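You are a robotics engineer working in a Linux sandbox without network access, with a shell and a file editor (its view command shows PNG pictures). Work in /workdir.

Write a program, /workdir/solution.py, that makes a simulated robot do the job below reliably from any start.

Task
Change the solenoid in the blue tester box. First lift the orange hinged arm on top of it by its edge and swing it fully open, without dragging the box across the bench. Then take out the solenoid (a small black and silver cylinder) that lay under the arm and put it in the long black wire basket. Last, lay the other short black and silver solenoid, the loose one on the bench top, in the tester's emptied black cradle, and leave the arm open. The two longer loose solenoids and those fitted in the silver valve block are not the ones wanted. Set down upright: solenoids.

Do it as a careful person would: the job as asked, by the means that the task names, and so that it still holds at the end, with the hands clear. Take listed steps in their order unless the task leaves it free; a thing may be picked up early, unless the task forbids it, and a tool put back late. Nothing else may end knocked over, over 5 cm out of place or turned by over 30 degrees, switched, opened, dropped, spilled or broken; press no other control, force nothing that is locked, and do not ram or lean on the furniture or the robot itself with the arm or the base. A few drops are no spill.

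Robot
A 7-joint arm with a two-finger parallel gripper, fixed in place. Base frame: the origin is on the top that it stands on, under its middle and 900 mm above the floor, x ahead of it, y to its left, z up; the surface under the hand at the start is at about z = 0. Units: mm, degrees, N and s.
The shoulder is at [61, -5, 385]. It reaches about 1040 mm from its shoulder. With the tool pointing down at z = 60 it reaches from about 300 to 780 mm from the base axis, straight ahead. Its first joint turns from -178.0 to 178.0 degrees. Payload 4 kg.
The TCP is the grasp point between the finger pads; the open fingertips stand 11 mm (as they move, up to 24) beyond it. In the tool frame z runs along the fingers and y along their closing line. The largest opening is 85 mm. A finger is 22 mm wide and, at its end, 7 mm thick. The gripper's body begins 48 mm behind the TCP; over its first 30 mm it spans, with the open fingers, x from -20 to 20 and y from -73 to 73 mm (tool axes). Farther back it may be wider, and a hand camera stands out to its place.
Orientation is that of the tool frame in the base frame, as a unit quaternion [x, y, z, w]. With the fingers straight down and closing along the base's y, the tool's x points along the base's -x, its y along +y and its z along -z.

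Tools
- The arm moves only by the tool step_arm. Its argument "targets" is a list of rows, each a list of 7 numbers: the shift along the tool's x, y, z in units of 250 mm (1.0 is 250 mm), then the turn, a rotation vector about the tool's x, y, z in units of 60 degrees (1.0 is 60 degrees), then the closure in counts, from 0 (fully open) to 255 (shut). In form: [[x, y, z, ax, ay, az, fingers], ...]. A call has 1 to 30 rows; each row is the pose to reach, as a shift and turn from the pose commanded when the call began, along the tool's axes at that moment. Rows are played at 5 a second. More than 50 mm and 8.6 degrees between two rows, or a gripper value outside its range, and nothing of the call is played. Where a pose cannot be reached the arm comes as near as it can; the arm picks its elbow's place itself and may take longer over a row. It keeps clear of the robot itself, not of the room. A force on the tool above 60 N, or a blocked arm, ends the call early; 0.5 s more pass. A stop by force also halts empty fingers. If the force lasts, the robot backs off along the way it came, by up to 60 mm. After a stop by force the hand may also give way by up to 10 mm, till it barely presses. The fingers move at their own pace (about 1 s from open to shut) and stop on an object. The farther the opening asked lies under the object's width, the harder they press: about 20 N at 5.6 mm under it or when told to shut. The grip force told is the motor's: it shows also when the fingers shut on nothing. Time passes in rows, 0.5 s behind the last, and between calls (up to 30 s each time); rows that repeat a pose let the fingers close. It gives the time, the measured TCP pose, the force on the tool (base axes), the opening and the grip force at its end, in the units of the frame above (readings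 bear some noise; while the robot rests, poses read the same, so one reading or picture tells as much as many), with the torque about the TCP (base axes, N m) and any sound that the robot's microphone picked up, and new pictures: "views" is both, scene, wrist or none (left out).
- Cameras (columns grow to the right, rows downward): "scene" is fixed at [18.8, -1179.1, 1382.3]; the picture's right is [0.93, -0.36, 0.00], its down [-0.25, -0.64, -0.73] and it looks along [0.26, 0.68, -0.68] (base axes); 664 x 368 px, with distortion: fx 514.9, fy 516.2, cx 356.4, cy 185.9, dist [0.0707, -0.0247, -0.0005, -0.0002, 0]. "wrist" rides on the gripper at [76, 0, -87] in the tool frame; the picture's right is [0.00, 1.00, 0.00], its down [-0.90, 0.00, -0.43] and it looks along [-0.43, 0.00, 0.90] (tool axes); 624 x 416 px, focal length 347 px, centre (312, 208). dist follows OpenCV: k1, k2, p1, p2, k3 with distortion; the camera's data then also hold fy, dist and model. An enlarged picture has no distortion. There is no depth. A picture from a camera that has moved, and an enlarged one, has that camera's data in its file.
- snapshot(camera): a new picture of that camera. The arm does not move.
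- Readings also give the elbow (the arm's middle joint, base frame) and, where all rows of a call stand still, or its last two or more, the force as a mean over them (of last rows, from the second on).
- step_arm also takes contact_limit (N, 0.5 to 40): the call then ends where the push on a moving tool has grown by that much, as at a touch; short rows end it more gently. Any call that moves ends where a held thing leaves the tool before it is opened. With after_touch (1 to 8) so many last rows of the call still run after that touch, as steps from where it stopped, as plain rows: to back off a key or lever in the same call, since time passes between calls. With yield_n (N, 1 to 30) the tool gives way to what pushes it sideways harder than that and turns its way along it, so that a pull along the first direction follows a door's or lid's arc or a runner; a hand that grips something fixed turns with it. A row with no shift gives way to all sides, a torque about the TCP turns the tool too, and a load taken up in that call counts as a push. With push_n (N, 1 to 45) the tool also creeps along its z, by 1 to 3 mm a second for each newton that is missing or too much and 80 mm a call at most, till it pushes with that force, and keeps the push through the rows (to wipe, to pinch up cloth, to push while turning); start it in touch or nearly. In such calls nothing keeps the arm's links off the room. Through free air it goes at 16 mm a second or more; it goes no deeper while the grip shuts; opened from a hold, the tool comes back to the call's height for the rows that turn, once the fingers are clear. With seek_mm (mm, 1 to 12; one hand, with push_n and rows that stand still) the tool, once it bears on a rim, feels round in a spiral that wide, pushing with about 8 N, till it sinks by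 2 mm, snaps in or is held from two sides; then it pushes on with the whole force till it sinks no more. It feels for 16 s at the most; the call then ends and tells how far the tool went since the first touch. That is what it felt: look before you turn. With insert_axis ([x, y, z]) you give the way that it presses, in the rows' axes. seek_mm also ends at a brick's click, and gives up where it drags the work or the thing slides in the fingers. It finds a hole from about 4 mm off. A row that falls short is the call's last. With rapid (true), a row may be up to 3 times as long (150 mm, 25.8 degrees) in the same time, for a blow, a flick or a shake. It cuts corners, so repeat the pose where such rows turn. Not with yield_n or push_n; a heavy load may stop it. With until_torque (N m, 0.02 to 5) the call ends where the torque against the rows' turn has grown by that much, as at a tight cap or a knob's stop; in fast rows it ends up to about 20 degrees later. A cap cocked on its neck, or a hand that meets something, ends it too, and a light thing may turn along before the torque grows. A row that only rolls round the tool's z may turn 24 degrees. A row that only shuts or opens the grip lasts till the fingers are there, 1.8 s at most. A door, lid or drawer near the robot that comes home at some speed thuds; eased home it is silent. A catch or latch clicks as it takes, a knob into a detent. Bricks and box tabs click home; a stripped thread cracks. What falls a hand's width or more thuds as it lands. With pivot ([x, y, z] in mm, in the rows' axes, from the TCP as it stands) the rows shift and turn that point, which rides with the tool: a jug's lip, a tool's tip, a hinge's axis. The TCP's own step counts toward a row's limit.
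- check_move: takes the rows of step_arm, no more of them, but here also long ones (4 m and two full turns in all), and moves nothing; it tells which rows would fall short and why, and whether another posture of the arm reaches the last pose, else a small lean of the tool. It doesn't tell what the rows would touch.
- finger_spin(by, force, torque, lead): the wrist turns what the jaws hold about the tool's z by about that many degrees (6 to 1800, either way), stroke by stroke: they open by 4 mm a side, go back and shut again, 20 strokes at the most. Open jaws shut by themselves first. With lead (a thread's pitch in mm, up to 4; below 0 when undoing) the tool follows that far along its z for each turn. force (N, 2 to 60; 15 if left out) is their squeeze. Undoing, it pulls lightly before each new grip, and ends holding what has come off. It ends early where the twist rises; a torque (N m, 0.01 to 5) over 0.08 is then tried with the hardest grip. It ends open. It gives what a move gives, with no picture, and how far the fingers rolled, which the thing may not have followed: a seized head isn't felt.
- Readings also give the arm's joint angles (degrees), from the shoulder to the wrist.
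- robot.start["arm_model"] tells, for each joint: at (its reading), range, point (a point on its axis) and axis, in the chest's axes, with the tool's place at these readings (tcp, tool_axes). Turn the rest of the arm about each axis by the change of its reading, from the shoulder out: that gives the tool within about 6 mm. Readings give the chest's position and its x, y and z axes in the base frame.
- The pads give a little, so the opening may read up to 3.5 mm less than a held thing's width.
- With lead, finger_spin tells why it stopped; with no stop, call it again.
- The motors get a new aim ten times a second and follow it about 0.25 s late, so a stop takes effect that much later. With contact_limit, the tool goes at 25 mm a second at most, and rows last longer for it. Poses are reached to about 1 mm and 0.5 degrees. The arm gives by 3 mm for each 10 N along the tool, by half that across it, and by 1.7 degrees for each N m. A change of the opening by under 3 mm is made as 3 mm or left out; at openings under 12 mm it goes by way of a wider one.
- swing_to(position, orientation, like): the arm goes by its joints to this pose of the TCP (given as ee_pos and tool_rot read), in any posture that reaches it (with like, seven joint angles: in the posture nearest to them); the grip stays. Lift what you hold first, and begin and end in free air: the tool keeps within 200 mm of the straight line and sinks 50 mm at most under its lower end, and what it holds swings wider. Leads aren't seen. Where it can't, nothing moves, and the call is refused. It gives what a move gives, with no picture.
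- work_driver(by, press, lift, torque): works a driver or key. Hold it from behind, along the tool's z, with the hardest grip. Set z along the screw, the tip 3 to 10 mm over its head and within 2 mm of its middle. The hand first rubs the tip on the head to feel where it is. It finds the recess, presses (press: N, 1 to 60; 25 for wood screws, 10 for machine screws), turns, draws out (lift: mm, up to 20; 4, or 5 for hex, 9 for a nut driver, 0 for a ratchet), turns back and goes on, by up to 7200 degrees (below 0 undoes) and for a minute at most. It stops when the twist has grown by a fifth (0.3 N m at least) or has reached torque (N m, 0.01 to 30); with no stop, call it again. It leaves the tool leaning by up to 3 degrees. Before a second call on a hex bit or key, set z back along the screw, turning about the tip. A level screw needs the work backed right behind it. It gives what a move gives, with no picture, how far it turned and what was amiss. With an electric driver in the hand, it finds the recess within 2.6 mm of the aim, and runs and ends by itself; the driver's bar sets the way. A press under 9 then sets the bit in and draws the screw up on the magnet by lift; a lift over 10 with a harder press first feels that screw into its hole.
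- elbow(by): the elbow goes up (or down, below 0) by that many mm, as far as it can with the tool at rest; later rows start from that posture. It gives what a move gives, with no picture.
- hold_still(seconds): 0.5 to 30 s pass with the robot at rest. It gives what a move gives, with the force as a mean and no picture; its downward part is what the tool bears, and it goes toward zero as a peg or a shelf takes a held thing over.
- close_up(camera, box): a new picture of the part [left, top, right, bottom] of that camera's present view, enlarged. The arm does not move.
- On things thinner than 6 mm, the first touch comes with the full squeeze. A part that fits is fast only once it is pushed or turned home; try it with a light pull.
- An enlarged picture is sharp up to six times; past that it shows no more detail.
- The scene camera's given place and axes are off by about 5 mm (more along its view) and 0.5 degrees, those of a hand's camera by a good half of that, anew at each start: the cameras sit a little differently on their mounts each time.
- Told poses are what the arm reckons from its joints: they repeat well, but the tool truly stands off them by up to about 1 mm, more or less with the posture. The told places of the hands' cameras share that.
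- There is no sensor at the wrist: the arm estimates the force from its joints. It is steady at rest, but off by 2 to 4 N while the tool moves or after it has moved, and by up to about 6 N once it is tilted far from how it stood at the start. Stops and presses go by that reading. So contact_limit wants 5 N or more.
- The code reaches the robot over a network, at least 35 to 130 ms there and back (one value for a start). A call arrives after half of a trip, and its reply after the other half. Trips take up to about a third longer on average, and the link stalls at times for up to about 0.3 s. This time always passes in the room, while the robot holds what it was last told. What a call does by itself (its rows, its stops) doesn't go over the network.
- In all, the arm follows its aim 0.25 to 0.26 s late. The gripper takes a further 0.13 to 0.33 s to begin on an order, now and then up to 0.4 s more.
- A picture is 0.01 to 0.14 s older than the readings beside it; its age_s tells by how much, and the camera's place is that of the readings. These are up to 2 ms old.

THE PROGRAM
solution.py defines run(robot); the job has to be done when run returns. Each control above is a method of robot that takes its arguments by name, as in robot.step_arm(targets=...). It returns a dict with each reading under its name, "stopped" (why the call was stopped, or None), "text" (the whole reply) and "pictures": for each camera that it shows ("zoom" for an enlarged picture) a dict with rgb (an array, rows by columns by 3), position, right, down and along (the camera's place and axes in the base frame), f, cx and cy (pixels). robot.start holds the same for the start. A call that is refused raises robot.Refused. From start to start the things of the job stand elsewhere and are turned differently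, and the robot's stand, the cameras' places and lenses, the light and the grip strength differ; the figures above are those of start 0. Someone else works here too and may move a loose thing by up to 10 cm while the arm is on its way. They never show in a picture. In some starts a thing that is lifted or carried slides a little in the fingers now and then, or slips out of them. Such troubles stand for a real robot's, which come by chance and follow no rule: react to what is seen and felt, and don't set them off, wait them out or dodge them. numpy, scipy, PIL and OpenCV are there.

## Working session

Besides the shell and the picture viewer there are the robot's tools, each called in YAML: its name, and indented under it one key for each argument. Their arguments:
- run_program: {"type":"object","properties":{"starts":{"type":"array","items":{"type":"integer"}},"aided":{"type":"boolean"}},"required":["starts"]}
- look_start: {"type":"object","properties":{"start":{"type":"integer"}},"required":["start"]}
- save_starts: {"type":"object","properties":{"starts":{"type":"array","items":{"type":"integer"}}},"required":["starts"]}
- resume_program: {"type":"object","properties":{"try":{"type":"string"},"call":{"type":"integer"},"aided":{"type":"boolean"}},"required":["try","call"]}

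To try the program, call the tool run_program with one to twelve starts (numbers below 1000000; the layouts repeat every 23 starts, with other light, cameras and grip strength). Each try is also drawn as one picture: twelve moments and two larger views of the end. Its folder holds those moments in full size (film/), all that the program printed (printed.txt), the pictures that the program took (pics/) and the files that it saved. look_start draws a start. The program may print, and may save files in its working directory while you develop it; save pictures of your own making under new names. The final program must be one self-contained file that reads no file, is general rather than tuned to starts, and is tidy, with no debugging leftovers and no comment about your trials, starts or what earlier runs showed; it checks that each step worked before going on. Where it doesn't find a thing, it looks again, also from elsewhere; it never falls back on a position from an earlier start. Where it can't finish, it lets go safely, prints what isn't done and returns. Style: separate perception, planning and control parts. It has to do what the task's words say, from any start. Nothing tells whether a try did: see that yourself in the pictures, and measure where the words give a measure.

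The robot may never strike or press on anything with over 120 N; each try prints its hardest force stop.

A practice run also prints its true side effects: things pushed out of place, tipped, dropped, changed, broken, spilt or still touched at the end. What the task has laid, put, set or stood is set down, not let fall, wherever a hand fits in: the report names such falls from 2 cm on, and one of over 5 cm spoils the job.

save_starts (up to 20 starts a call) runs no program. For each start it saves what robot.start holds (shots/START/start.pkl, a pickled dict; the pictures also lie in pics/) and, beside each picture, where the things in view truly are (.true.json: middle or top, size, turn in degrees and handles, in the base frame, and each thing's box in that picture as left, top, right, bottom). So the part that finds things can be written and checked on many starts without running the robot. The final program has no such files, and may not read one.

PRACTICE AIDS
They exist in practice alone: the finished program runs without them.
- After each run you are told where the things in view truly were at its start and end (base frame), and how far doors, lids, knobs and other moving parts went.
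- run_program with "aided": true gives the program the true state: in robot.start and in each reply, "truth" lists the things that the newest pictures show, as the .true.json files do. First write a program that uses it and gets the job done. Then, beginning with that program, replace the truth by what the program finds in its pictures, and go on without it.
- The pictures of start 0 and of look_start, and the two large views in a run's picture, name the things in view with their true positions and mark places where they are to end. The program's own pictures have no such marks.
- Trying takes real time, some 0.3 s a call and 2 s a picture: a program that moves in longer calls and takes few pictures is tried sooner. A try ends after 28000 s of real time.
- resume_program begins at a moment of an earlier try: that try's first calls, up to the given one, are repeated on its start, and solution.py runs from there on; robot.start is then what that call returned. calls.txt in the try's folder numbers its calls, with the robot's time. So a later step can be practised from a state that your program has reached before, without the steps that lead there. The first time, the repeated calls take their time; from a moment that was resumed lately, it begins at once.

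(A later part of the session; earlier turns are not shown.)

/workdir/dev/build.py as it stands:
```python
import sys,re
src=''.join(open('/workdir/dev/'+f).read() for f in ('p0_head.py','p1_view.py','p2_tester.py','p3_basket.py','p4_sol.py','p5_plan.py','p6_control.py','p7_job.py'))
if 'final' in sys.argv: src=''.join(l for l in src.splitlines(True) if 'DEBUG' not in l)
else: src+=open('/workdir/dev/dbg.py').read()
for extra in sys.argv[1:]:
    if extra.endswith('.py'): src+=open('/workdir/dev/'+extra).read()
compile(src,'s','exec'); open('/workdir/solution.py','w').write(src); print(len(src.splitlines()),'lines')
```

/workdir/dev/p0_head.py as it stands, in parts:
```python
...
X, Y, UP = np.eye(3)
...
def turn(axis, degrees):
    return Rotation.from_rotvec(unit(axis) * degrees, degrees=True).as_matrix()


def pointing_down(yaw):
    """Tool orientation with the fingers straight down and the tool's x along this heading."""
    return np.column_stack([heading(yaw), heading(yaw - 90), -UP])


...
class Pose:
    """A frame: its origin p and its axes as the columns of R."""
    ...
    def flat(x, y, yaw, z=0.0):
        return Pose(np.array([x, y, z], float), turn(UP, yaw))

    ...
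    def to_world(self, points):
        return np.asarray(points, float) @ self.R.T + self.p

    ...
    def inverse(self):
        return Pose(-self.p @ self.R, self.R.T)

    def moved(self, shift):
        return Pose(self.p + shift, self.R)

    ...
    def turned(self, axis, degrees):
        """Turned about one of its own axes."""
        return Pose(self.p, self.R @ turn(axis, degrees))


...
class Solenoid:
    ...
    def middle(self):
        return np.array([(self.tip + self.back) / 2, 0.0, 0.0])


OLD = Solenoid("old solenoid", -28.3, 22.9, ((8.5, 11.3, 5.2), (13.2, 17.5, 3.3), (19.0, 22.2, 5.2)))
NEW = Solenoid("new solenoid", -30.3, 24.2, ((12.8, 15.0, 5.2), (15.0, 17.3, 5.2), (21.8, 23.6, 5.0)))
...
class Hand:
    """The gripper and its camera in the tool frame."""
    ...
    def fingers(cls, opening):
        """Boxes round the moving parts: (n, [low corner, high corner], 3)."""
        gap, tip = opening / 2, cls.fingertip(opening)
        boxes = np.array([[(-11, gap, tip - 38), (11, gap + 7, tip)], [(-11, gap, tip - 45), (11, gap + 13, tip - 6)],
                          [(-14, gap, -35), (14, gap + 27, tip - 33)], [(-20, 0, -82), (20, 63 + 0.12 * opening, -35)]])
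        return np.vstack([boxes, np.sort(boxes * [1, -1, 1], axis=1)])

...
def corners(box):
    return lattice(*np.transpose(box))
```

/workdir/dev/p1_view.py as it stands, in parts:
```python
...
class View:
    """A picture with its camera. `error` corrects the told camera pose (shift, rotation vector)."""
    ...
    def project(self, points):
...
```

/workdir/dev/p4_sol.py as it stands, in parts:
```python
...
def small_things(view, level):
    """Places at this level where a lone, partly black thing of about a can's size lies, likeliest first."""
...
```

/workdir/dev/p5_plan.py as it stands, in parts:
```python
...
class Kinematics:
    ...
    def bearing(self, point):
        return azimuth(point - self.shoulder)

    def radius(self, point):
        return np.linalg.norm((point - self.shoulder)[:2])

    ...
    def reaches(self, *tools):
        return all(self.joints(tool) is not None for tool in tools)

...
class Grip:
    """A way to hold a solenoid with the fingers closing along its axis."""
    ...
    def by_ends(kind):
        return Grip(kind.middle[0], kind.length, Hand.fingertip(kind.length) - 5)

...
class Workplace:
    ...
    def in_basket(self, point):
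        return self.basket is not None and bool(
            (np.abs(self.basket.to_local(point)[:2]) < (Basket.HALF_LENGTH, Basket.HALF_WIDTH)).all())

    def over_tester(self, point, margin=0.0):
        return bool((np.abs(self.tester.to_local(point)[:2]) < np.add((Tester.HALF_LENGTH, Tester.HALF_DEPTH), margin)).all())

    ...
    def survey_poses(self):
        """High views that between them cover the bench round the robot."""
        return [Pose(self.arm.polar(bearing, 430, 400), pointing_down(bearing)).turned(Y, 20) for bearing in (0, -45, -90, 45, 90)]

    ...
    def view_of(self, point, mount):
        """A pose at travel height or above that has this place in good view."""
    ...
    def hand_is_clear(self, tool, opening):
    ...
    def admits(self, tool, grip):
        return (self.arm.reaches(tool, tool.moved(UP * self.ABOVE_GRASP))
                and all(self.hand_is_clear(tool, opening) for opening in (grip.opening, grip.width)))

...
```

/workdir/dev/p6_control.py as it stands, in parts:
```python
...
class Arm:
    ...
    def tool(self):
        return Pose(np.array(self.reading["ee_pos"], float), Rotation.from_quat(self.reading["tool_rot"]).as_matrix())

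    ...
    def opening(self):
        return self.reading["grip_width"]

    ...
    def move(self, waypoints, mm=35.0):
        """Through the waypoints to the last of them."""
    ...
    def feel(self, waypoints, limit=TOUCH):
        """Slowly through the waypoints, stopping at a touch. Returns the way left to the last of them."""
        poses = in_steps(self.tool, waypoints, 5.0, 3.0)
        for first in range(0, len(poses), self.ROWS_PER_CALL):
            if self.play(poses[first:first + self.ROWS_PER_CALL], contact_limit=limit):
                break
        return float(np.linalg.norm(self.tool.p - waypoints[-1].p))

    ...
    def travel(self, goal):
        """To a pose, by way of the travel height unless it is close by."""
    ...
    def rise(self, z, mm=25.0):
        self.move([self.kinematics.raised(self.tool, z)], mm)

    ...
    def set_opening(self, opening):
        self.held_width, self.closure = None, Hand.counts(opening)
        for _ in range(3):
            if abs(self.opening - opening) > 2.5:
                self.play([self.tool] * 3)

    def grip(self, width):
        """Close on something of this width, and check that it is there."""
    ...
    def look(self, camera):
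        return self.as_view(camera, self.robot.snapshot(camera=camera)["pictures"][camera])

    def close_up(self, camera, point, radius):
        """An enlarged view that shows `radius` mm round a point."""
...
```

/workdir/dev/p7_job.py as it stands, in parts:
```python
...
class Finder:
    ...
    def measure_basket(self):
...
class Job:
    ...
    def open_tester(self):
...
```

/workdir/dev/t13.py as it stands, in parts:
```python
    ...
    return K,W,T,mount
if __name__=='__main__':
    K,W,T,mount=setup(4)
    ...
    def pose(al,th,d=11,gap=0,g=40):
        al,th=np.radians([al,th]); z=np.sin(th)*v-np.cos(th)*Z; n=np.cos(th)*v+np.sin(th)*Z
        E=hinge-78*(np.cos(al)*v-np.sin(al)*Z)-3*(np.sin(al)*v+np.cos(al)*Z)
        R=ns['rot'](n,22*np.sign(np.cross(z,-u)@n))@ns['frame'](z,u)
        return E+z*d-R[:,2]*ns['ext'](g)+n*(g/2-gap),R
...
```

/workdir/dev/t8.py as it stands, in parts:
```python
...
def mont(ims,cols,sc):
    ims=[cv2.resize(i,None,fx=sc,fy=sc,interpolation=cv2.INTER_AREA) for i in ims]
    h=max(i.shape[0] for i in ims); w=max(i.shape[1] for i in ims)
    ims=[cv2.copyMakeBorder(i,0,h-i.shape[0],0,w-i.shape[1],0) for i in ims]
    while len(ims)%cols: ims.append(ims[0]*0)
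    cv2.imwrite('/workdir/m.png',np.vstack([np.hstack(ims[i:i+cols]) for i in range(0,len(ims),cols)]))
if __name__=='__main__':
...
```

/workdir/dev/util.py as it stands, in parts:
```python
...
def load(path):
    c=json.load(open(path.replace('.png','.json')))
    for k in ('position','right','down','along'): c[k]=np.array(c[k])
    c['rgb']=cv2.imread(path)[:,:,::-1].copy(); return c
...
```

```bash
cd /workdir/runs; for s in 1 0; do echo == $s; grep -v '^  #' 013_start$s/debug.txt | head -75; done; echo == 3;  grep -v '^  #' 013_start3/debug.txt | head -32
```

```text
== 1
   truth spare [515.0 51.0 94.0] -45.0 tilt 0 [79.0 110.0]
   truth lock- [219.0 -417.0 16.0] -57.0 tilt 0 [0.0 31.0]
tester [509.7 57.7] -44.5 [-1.5 4.5 -10.1 -0.1 0.3 0.0] 0.13
arm 1.00 0.94
arm 109.0 0.79
basket fit [867.5 -74.6 0.0] 123.8 0.74 0.67
fit wrist old 35 [516.2 48.7 91.0] -39.7 -7.00 5.46
set-down 51.2 [-89.5 -12.9 -0.1 -0.4 4.1] 6.76 7.44
fit wrist old 12 [517.7 50.5 91.0] -45.8 0.00 7.08
grip 51.3 32.5
   truth spare [515.0 51.0 144.0] -45.0 tilt 1 [129.0 160.0]
set-down 51.2 [-100.0 -4.5 -2.8 -0.1 4.2] 6.79 7.41
   truth spare [796.0 23.0 178.0] -59.0 tilt 0 [162.0 193.0]
rim 1.50 0.45
in hand [0.0 2.2 -2.1] [0.0 -2.4 0.0] 5.35
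   truth spare [798.0 23.0 177.0] -59.0 tilt 0 [162.0 193.0]
   truth spare [808.0 5.0 83.0] -59.0 tilt 0 [67.0 98.0]
   truth spare [808.0 7.0 28.0] -58.0 tilt 0 [12.0 43.0]
basket short 0.81 6.79 [-1.0 0.6 -1.3]
   truth spare [809.0 8.0 20.0] -59.0 tilt 0 [4.0 35.0]
fit wrist old 35 [809.2 6.9 17.0] -59.2 -1.00 6.05
fit scene new 24 [617.5 -562.0 12.0] -107.5 11.0 2.51
fit scene new 24 [676.0 -346.5 12.0] -161.5 -11.0 2.37
fit scene new 24 [223.5 -416.2 12.0] -57.3 2.00 6.69
fit wrist new 35 [221.8 -418.8 12.0] -56.3 -1.00 6.38
fit wrist new 12 [221.8 -417.5 12.0] -58.0 1.00 6.61
grip 54.0 34.2
   truth lock- [218.0 -416.0 65.0] -58.0 tilt 1 [49.0 81.0]
   truth lock- [510.0 -46.0 238.0] -47.0 tilt 1 [222.0 253.0]
   truth lock- [509.0 56.0 185.0] -44.0 tilt 1 [169.0 200.0]
refit [-0.3 0.0] -0.20 0.54
in hand [-0.0 0.7 -1.0] [-0.3 -0.1 -0.0] 5.56
   truth lock- [509.0 56.0 113.0] -44.0 tilt 0 [97.0 129.0]
   truth lock- [508.0 56.0 95.0] -44.0 tilt 0 [79.0 110.0]
fit wrist new 35 [509.9 54.3 91.0] -39.0 -6.00 5.86
arm 109.0 0.82
== 0
   truth spare [444.0 192.0 94.0] -45.0 tilt 0 [79.0 110.0]
   truth lock- [335.0 -179.0 16.0] -96.0 tilt 0 [0.0 31.0]
tester [438.9 198.5] -44.8 [-0.5 2.9 -6.4 0.2 0.3 0.0] 0.14
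arm 2.00 0.95
arm 109.0 0.83
basket fit [803.1 -19.5 0.0] 173.2 0.72 0.60
fit wrist old 35 [446.2 189.8 91.0] -39.0 -7.00 6.41
set-down 51.2 [-45.5 -27.4 0.3 0.2 -7.9] 0.62 1.35
fit wrist old 12 [447.7 191.8 91.0] -45.8 -1.00 7.27
grip 51.2 18.5
   truth spare [444.0 192.0 144.0] -45.0 tilt 0 [128.0 159.0]
set-down 51.2 [-31.1 -27.7 -0.6 -0.2 -8.0] 0.52 1.29
   truth spare [749.0 -43.0 178.0] -7.00 tilt 1 [163.0 194.0]
rim 0.50 0.18
   truth spare [775.0 -52.0 281.0] 124.0 tilt 7 [262.0 300.0]
   truth spare [781.0 -53.0 293.0] 149.0 tilt 9 [276.0 311.0]
   truth spare [781.0 -55.0 294.0] 149.0 tilt 9 [277.0 311.0]
basket fit [802.7 -19.5 0.0] -6.80 0.63 0.76
set-down 51.2 [-31.1 -27.7 -0.6 -0.2 -8.0] 0.52 1.29
   truth spare [750.0 -44.0 240.0] 6.00 tilt 2 [224.0 257.0]
   truth spare [749.0 -43.0 177.0] -7.00 tilt 1 [161.0 193.0]
rim 0.00 0.19
   truth spare [775.0 -52.0 281.0] 123.0 tilt 7 [262.0 299.0]
   truth spare [781.0 -53.0 294.0] 149.0 tilt 9 [276.0 311.0]
basket fit [802.8 -19.4 0.0] 173.2 0.62 0.74
set-down 51.2 [-31.1 -27.7 -0.6 -0.2 -8.0] 0.52 1.29
   truth spare [751.0 -44.0 240.0] 6.00 tilt 2 [224.0 256.0]
   truth spare [749.0 -44.0 177.0] -7.00 tilt 0 [162.0 193.0]
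rim 0.50 0.18
   truth spare [774.0 -51.0 280.0] 124.0 tilt 7 [262.0 299.0]
   truth spare [781.0 -55.0 294.0] 148.0 tilt 9 [277.0 311.0]
basket fit [802.8 -19.6 0.0] 173.2 0.64 0.76
   truth spare [536.0 166.0 247.0] 5.00 tilt 10 [228.0 266.0]
   truth spare [445.0 192.0 144.0] -45.0 tilt 0 [129.0 160.0]
   truth spare [444.0 192.0 95.0] -46.0 tilt 1 [79.0 110.0]
stop stopped in row 13: the force on the tool changed by as much  [447.3 195.3 108.9] [0.2 -0.4 -0.6]
fit wrist old 35 [445.9 190.0 91.0] -40.5 -6.00 6.40
set-down 51.2 [-28.2 -26.2 -0.2 -0.0 -7.4] 0.72 1.33
fit wrist old 12 [448.2 192.5 91.0] -48.0 2.00 7.14
   truth spare [442.0 195.0 94.0] -47.0 tilt 0 [79.0 110.0]
grip 51.2 17.7
   truth spare [441.0 199.0 94.0] -48.0 tilt 30 [75.0 113.0]
stop stopped in row 6: the held thing left the tool; the commande [449.0 193.9 153.1] [0.2 -0.6 -1.2]
fit wrist old 35 [442.6 196.6 91.0] -48.5 -26.0 6.88
fit wrist old 12 [443.6 196.9 91.0] -47.0 -26.0 6.25
grip 51.2 18.7
   truth spare [441.0 197.0 139.0] -48.0 tilt 30 [119.0 158.0]
   truth spare [438.0 198.0 181.0] -45.0 tilt 4 [165.0 197.0]
refit [0.1 -0.1] -0.20 0.54
in hand [0.0 -0.2 -0.5] [7.5 -1.6 0.1] 4.39
   truth spare [438.0 198.0 109.0] -46.0 tilt 4 [93.0 126.0]
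   truth spare [439.0 198.0 95.0] -45.0 tilt 4 [78.0 111.0]
stop stopped in row 6: the force on the tool changed by as much a [434.3 194.2 109.1] [0.0 -1.0 1.1]
   truth spare [438.0 198.0 95.0] -45.0 tilt 0 [79.0 110.0]
fit wrist old 35 [439.8 195.5 91.0] -40.2 -7.00 6.40
set-down 51.2 [-28.2 -26.2 -0.2 -0.0 -7.4] 0.72 1.33
fit wrist old 12 [441.6 197.5 91.0] -45.2 0.00 7.17
grip 50.8 18.2
   truth spare [437.0 197.0 144.0] -45.0 tilt 0 [128.0 159.0]
set-down 51.2 [-38.2 -27.3 -0.2 -0.0 -7.9] 0.56 1.37
   truth spare [741.0 -44.0 172.0] -7.00 tilt 1 [156.0 188.0]
rim 0.50 0.18
   truth spare [871.0 -18.0 20.0] -116.0 tilt 140 [-6.0 45.0]
stop stopped in row 12: the held thing left the tool; the command [755.6 -46.9 267.6] [-0.4 -0.1 -0.2]
   truth spare [929.0 -44.0 15.0] -110.0 tilt 108 [-1.0 31.0]
fit wrist old 35 [735.3 -79.7 17.0] -152.8 10.0 3.76
fit wrist old 130 [643.8 -65.7 17.0] -152.8 -3.00 4.03
fit wrist old 20 [659.8 -71.2 12.0] -151.0 8.00 3.96
fit scene old 24 [269.5 792.2 12.0] 82.8 -31.0 2.71
fit scene old 24 [332.5 -160.2 12.0] -96.8 1.00 6.97
fit wrist old 35 [334.5 -181.2 12.0] -97.5 -2.00 6.97
fit wrist old 12 [332.2 -180.8 12.0] -99.0 -4.00 6.20
grip 54.5 19.5
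fit wrist old 35 [334.8 -180.2 12.0] -97.0 -1.00 7.30
fit wrist old 12 [332.2 -180.0 12.0] -99.0 -4.00 6.17
== 3
   truth spare [550.0 86.0 94.0] -45.0 tilt 0 [79.0 110.0]
   truth lock- [218.0 -317.0 16.0] -9.00 tilt 0 [0.0 31.0]
tester [543.7 91.2] -44.9 [1.9 0.7 -9.3 0.0 0.1 0.0] 0.07
arm 2.00 0.96
arm 108.0 0.89
basket fit [985.3 -76.3 0.0] 149.0 0.71 0.07
basket fit [949.0 -54.6 0.0] 149.0 0.70 0.18
fit wrist old 35 [550.9 82.2 91.0] -39.0 -6.00 6.73
set-down 51.2 [-73.3 -6.2 -7.5 -17.7 5.4] 9.93 28.7
set-down 10.0 [-85.8 8.5 -0.1 -12.0 10.2] 0.00 5.03
fit wrist old 12 [552.4 84.4 91.0] -47.3 2.00 7.19
grip 10.0 45.2
   truth spare [554.0 87.0 93.0] -48.0 tilt 62 [75.0 111.0]
stop stopped in row 7: the held thing left the tool; the commande [547.9 80.0 177.9] [-0.4 -0.1 -1.8]
fit wrist old 35 [550.9 80.6 91.0] -40.2 -10.0 4.38
fit wrist old 130 [550.9 80.3 91.0] -39.5 -28.0 4.69
fit wrist old 20 [551.1 80.3 91.0] -39.5 -49.0 4.57
fit scene old 24 [318.8 704.2 12.0] -92.5 -36.0 2.77
fit scene old 24 [728.0 -329.8 12.0] -158.8 -4.00 2.83
fit scene old 24 [230.0 -317.5 12.0] -8.25 0.00 5.57
fit wrist old 35 [221.2 -318.0 12.0] -8.50 -1.00 6.67
fit wrist old 12 [220.8 -315.5 12.0] -5.00 6.00 5.18
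fit wrist old 35 [221.0 -318.2 12.0] -9.25 -1.00 6.64
fit wrist old 12 [220.8 -316.0 12.0] -8.00 5.00 5.22
fit wrist old 35 [221.0 -318.0 12.0] -8.50 -1.00 6.67
fit wrist old 12 [221.0 -318.0 12.0] -12.5 -4.00 4.71
fit wrist old 35 [221.2 -317.8 12.0] -8.50 -1.00 6.55
fit wrist old 12 [219.5 -319.2 12.0] -16.3 -8.00 4.66
fit wrist old 35 [221.2 -318.2 12.0] -9.00 -1.00 6.70
fit wrist old 12 [221.0 -317.2 12.0] -7.50 2.00 5.09
fit wrist old 35 [221.2 -318.0 12.0] -9.25 0.00 6.66
fit wrist old 12 [219.8 -319.2 12.0] -16.3 -7.00 4.65
```

View /workdir/runs/013_start1/film.png

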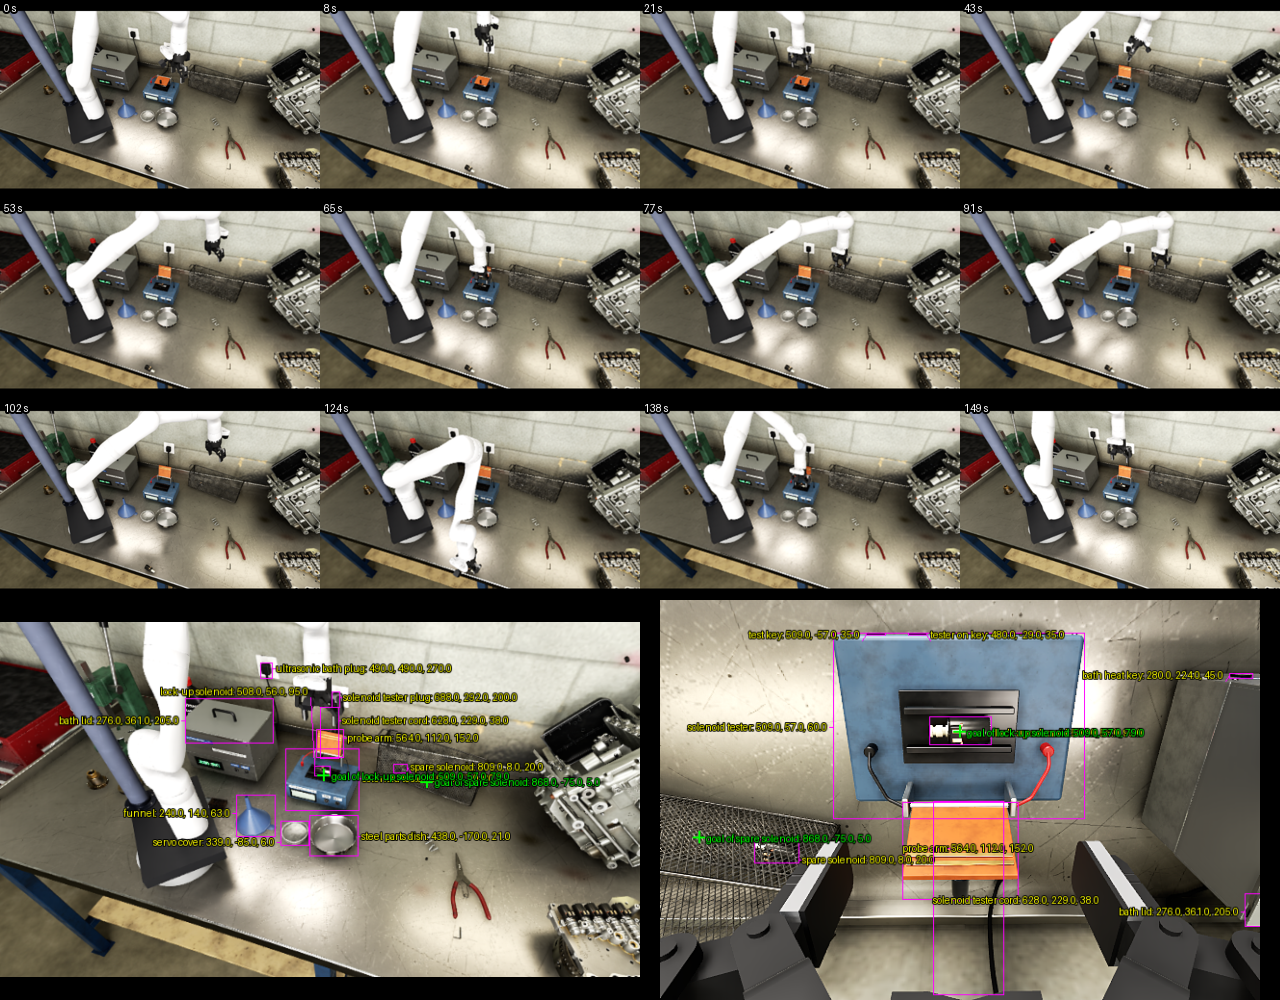

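```bash
cd /workdir/dev; cat > lg.py <<'EOF'
import pickle,sys,glob,warnings,time,json
warnings.simplefilter('ignore')
DEBUG=lambda *a: None
exec(''.join(open('/workdir/dev/'+f).read() for f in ('p0_head.py','p1_view.py','p2_tester.py','p3_basket.py','p4_sol.py','p5_plan.py')))
np.set_printoptions(suppress=True,linewidth=200,precision=1)
class Log:
    def __init__(s,run):
        s.name=run; s.L=pickle.load(open(f'/workdir/runs/{run}/log.pkl','rb')); s.err=np.zeros(6); s.calls={}; s.msgs={}; T={}; last=0
        for l in s.L:
            if 'msg' in l:
                m=l['msg']; s.msgs.setdefault(last,[]).append(m)
                if m.startswith('tester ['):
                    p=m.replace('[',' ').replace(']',' ').split(); s.tester=Pose.flat(*map(float,p[1:4])); s.err=np.array(list(map(float,p[4:10])))
            else:
                T={**T,**{t['name']:t for t in l['o'].get('truth') or []}}; l['T']=T; s.calls[l['n']]=l; last=l['n']
    def tool(s,n): o=s.calls[n]['o']; return Pose(np.array(o['ee_pos']),Rotation.from_quat(o['tool_rot']).as_matrix())
    def view(s,n):
        l=s.calls[n]; p=dict(list(l['pics'].values())[0]); p['rgb']=cv2.imdecode(p['rgb'],1)
        if l['kw'].get('camera')!='wrist': return View(p)
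        k=max(k for k in s.calls if k<=n and 'ee_pos' in s.calls[k]['o'])
        return View(p,s.err,[s.tool(k).to_world(corners(b)) for b in Hand.fingers(s.calls[k]['o']['grip_width'])])
    def find(s,prefix): return [(n,m) for n,ms in s.msgs.items() for m in ms if m.startswith(prefix)]
def draw(v,pose,kind,txt='',im=None):
    im=np.ascontiguousarray(v.rgb[:,:,::-1]) if im is None else im
    if pose is not None:
      A=np.linspace(0,2*np.pi,25)
      for x,r in ((kind.back,12),(kind.FRONT,12),(kind.tip,5.2)):
        cv2.polylines(im,[(v.project(pose.to_world(np.c_[A*0+x,r*np.cos(A),r*np.sin(A)]))*16).astype(np.int32)],False,(0,255,0),1,16,4)
      for s in (-1,1): cv2.polylines(im,[(v.project(pose.to_world([[-5,s*4.1-1.6,19.2],[2.7,s*4.1-1.6,19.2],[2.7,s*4.1+1.6,19.2],[-5,s*4.1+1.6,19.2]]))*16).astype(np.int32)],True,(255,0,0),1,16,4)
    cv2.putText(im,txt,(4,22),0,.7,(0,255,255),2); return im
def mont(ims,cols,sc):
    ims=[cv2.resize(i,None,fx=sc,fy=sc,interpolation=cv2.INTER_AREA) for i in ims]
    h=max(i.shape[0] for i in ims); w=max(i.shape[1] for i in ims)
    ims=[cv2.copyMakeBorder(i,0,h-i.shape[0],0,w-i.shape[1],0) for i in ims]
    while len(ims)%cols: ims.append(ims[0]*0)
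    cv2.imwrite('/workdir/m.png',np.vstack([np.hstack(ims[i:i+cols]) for i in range(0,len(ims),cols)]))
if __name__=='__main__':
    ims=[]
    for a in sys.argv[3:]:
        run,ns=a.split(':'); L=Log(run)
        for n in ns.split(','): ims.append(draw(L.view(int(n)),None,None,f'{run[9:]} #{n}'))
    mont(ims,int(sys.argv[1]),float(sys.argv[2]))
EOF
python - <<'EOF'
from lg import *
for r in ('013_start0','013_start1','013_start3'):
    L=Log(r); print(r,[(n,m[:3]+m[9:16]) for n,m in L.find('rim')+L.find('in hand')+L.find('fit wrist')][:26])
EOF
```

```text
013_start0 [(39, 'rim0.18'), (46, 'rim0.19'), (52, 'rim0.18'), (102, 'rim0.18'), (85, 'in 0.0 -0.'), (30, 'fit old 35'), (33, 'fit old 12'), (64, 'fit old 35'), (67, 'fit old 12'), (75, 'fit old 35'), (78, 'fit old 12'), (93, 'fit old 35'), (96, 'fit old 12'), (107, 'fit old 35'), (108, 'fit old 13'), (109, 'fit old 20'), (115, 'fit old 35'), (119, 'fit old 12'), (128, 'fit old 35'), (131, 'fit old 12'), (140, 'fit old 35'), (143, 'fit old 12'), (152, 'fit old 35'), (156, 'fit old 12'), (165, 'fit old 35'), (168, 'fit old 12')]
013_start1 [(37, 'rim0.45'), (38, 'in 0.0 2.2'), (68, 'in -0.0 0.'), (28, 'fit old 35'), (31, 'fit old 12'), (48, 'fit old 35'), (56, 'fit new 35'), (60, 'fit new 12'), (77, 'fit new 35')]
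013_start3 [(30, 'fit old 35'), (33, 'fit old 12'), (41, 'fit old 35'), (42, 'fit old 13'), (43, 'fit old 20'), (50, 'fit old 35'), (53, 'fit old 12'), (58, 'fit old 35'), (62, 'fit old 12'), (67, 'fit old 35'), (70, 'fit old 12'), (74, 'fit old 35'), (77, 'fit old 12'), (82, 'fit old 35'), (86, 'fit old 12'), (91, 'fit old 35'), (94, 'fit old 12'), (98, 'fit old 35'), (101, 'fit old 12'), (105, 'fit old 35'), (108, 'fit old 12'), (112, 'fit old 35'), (115, 'fit old 12')]
```

```bash
cd /workdir/dev; python lg.py 3 0.8 013_start0:39,30,75,107,119 013_start1:37,38,48 013_start3:33,41,53,70
```

```text
(no output)
```

View /workdir/m.png

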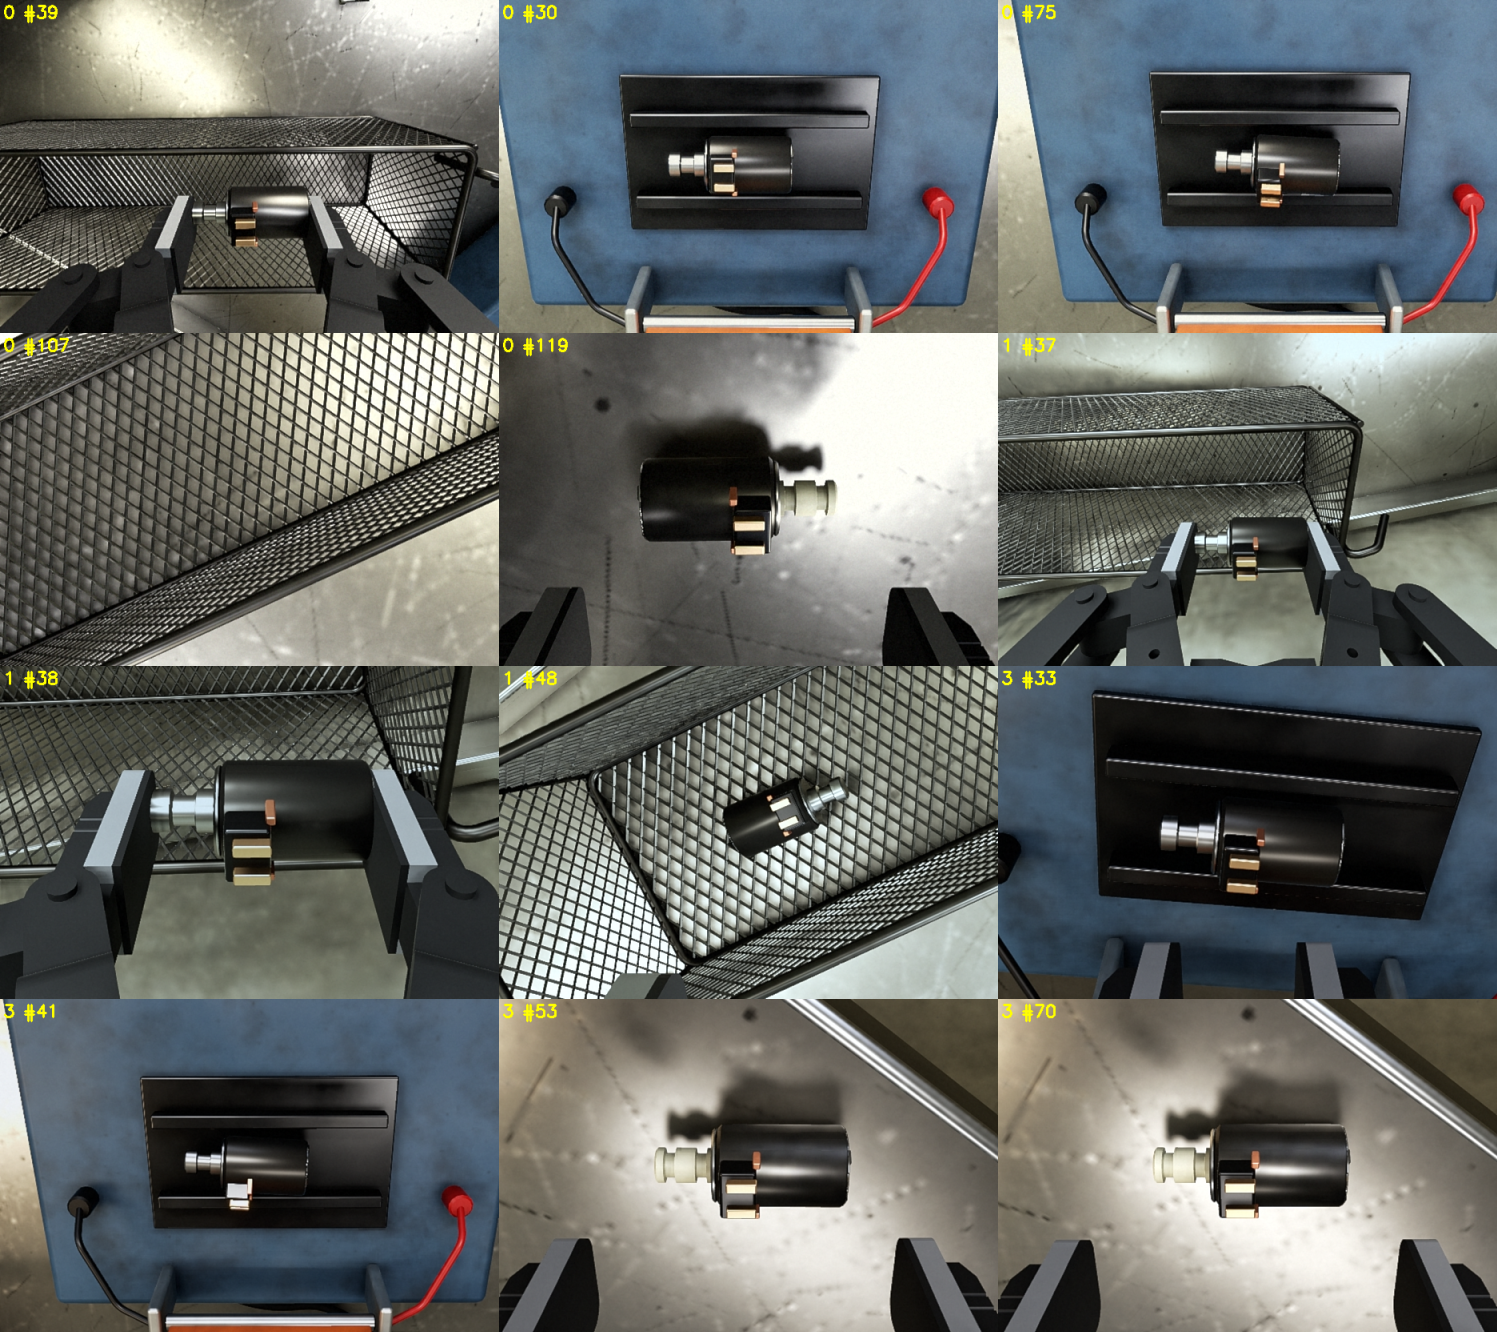

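```bash
cd /workdir/dev; cat > x_collect.py <<'EOF'


def _run(robot):
    job=Job(robot); arm,place,finder=job.arm,job.place,job.finder
    rng=np.random.default_rng(int(abs(robot.start['ee_pos'][0]*1000+robot.start['pictures']['scene']['f']*77)))
    def truth(name):
        for l in reversed(_L):
            for t in (l.get('o') or {}).get('truth') or []:
                if t['name']==name: return t
    NAME={OLD:'spare solenoid',NEW:'lock-up solenoid'}
    v=arm.look('scene')
    for p in small_things(v,12)[:6]: arm.close_up('scene',p,59); DEBUG('DATA cand',p)
    job.open_tester(); finder.measure_basket()
    for pose in place.survey_poses()[:3]:
        arm.travel(pose); v=arm.look('wrist'); DEBUG('DATA survey')
        for p in small_things(v,12)[:4]: arm.close_up('wrist',p,59); DEBUG('DATA cand',p)
    def shoot(kind,tag):
        c=np.array(truth(NAME[kind])['centre']); arm.close_up('wrist',c+np.append(rng.uniform(-8,8,2),0),50); DEBUG('DATA',tag,NAME[kind][:5])
    def see(kind,hint):
        arm.rise(250); arm.set_opening(85)
        arm.travel(place.view_of(hint,arm.mount)); arm.look('scene'); arm.look('wrist')
        c=np.array(truth(NAME[kind])['centre'])
        if c[2]<-20 or place.arm.radius(c)>1000: return None
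        arm.travel(place.view_of(c,arm.mount)); shoot(kind,'hover'); return truth(NAME[kind])
    def cycle(kind,hint,targets):
        for target,height in targets:
            t=see(kind,hint)
            if t is None: return
            c=np.array(t['centre']); c[2]-=3.5*np.cos(np.radians(t['tilt'])); R=turn(UP,t['yaw']); hint=c
            if place.in_basket(c): return
            pose=Pose(c-R[:,0]*kind.middle[0],R); grip=Grip.by_ends(kind)
            opts=[(abs(lean)+rng.uniform(0,30),pose*grip.held(side,lean).inverse(),grip.held(side,lean)) for side in (1,-1) for lean in (-20,-10,0,10,20)]
            opts=[o for o in sorted(opts,key=lambda o:o[0]) if place.admits(o[1],grip)]
            if not opts: DEBUG('no grasp'); return
            _,tool,held=opts[0]
            try:
                arm.set_opening(grip.opening+6); arm.travel(tool.moved(UP*50)); shoot(kind,'pre')
                arm.move([tool.moved(UP*25)],20); arm.feel([tool]); arm.grip(grip.width); arm.move([tool.moved(UP*50)],12)
                shoot(kind,'hand')
                for _ in range(50):
                    yaw=place.tester.yaw-90+rng.uniform(-12,12) if place.over_tester(target) else place.arm.bearing(target)+rng.uniform(-130,130)
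                    goal=Pose(target+UP*(height+32),pointing_down(yaw)).turned(Y,rng.uniform(-35,35)).turned(X,rng.uniform(-8,8))
                    if place.arm.reaches(goal) and place.hand_is_clear(goal,70): break
                else: goal=arm.tool
                hint=goal.p
                arm.travel(goal); arm.set_opening(grip.opening+6)
            except Setback as e: DEBUG('setback',e); hint=arm.tool.p; arm.set_opening(70)
        see(kind,hint)
    T=place.tester; lock=np.array(truth(NAME[NEW])['centre'])*[1,1,0]
    cr=lambda: (T.to_world([rng.uniform(-15,15),rng.uniform(-8,8),79]),rng.uniform(15,70))
    bench=lambda: (np.array([rng.uniform(380,520),rng.uniform(-400,-300),0]),rng.uniform(25,90))
    B=place.basket; bk=lambda: (B.to_world([rng.uniform(-130,-100),0,0]),rng.uniform(160,175))
    try: cycle(OLD,T.p,[cr(),cr(),bench(),cr(),(T.to_world([rng.uniform(-70,70),-45,79]),20),bk()])
    except Setback as e: DEBUG('setback',e)
    dish=truth('steel parts dish')
    try: cycle(NEW,lock,[bench(),bench(),cr(),cr(),(np.array(dish['centre'])*[1,1,0],70) if dish and rng.random()<.5 else bk()])
    except Setback as e: DEBUG('setback',e)
EOF
python build.py x_collect.py
```

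```text
1628 lines
```

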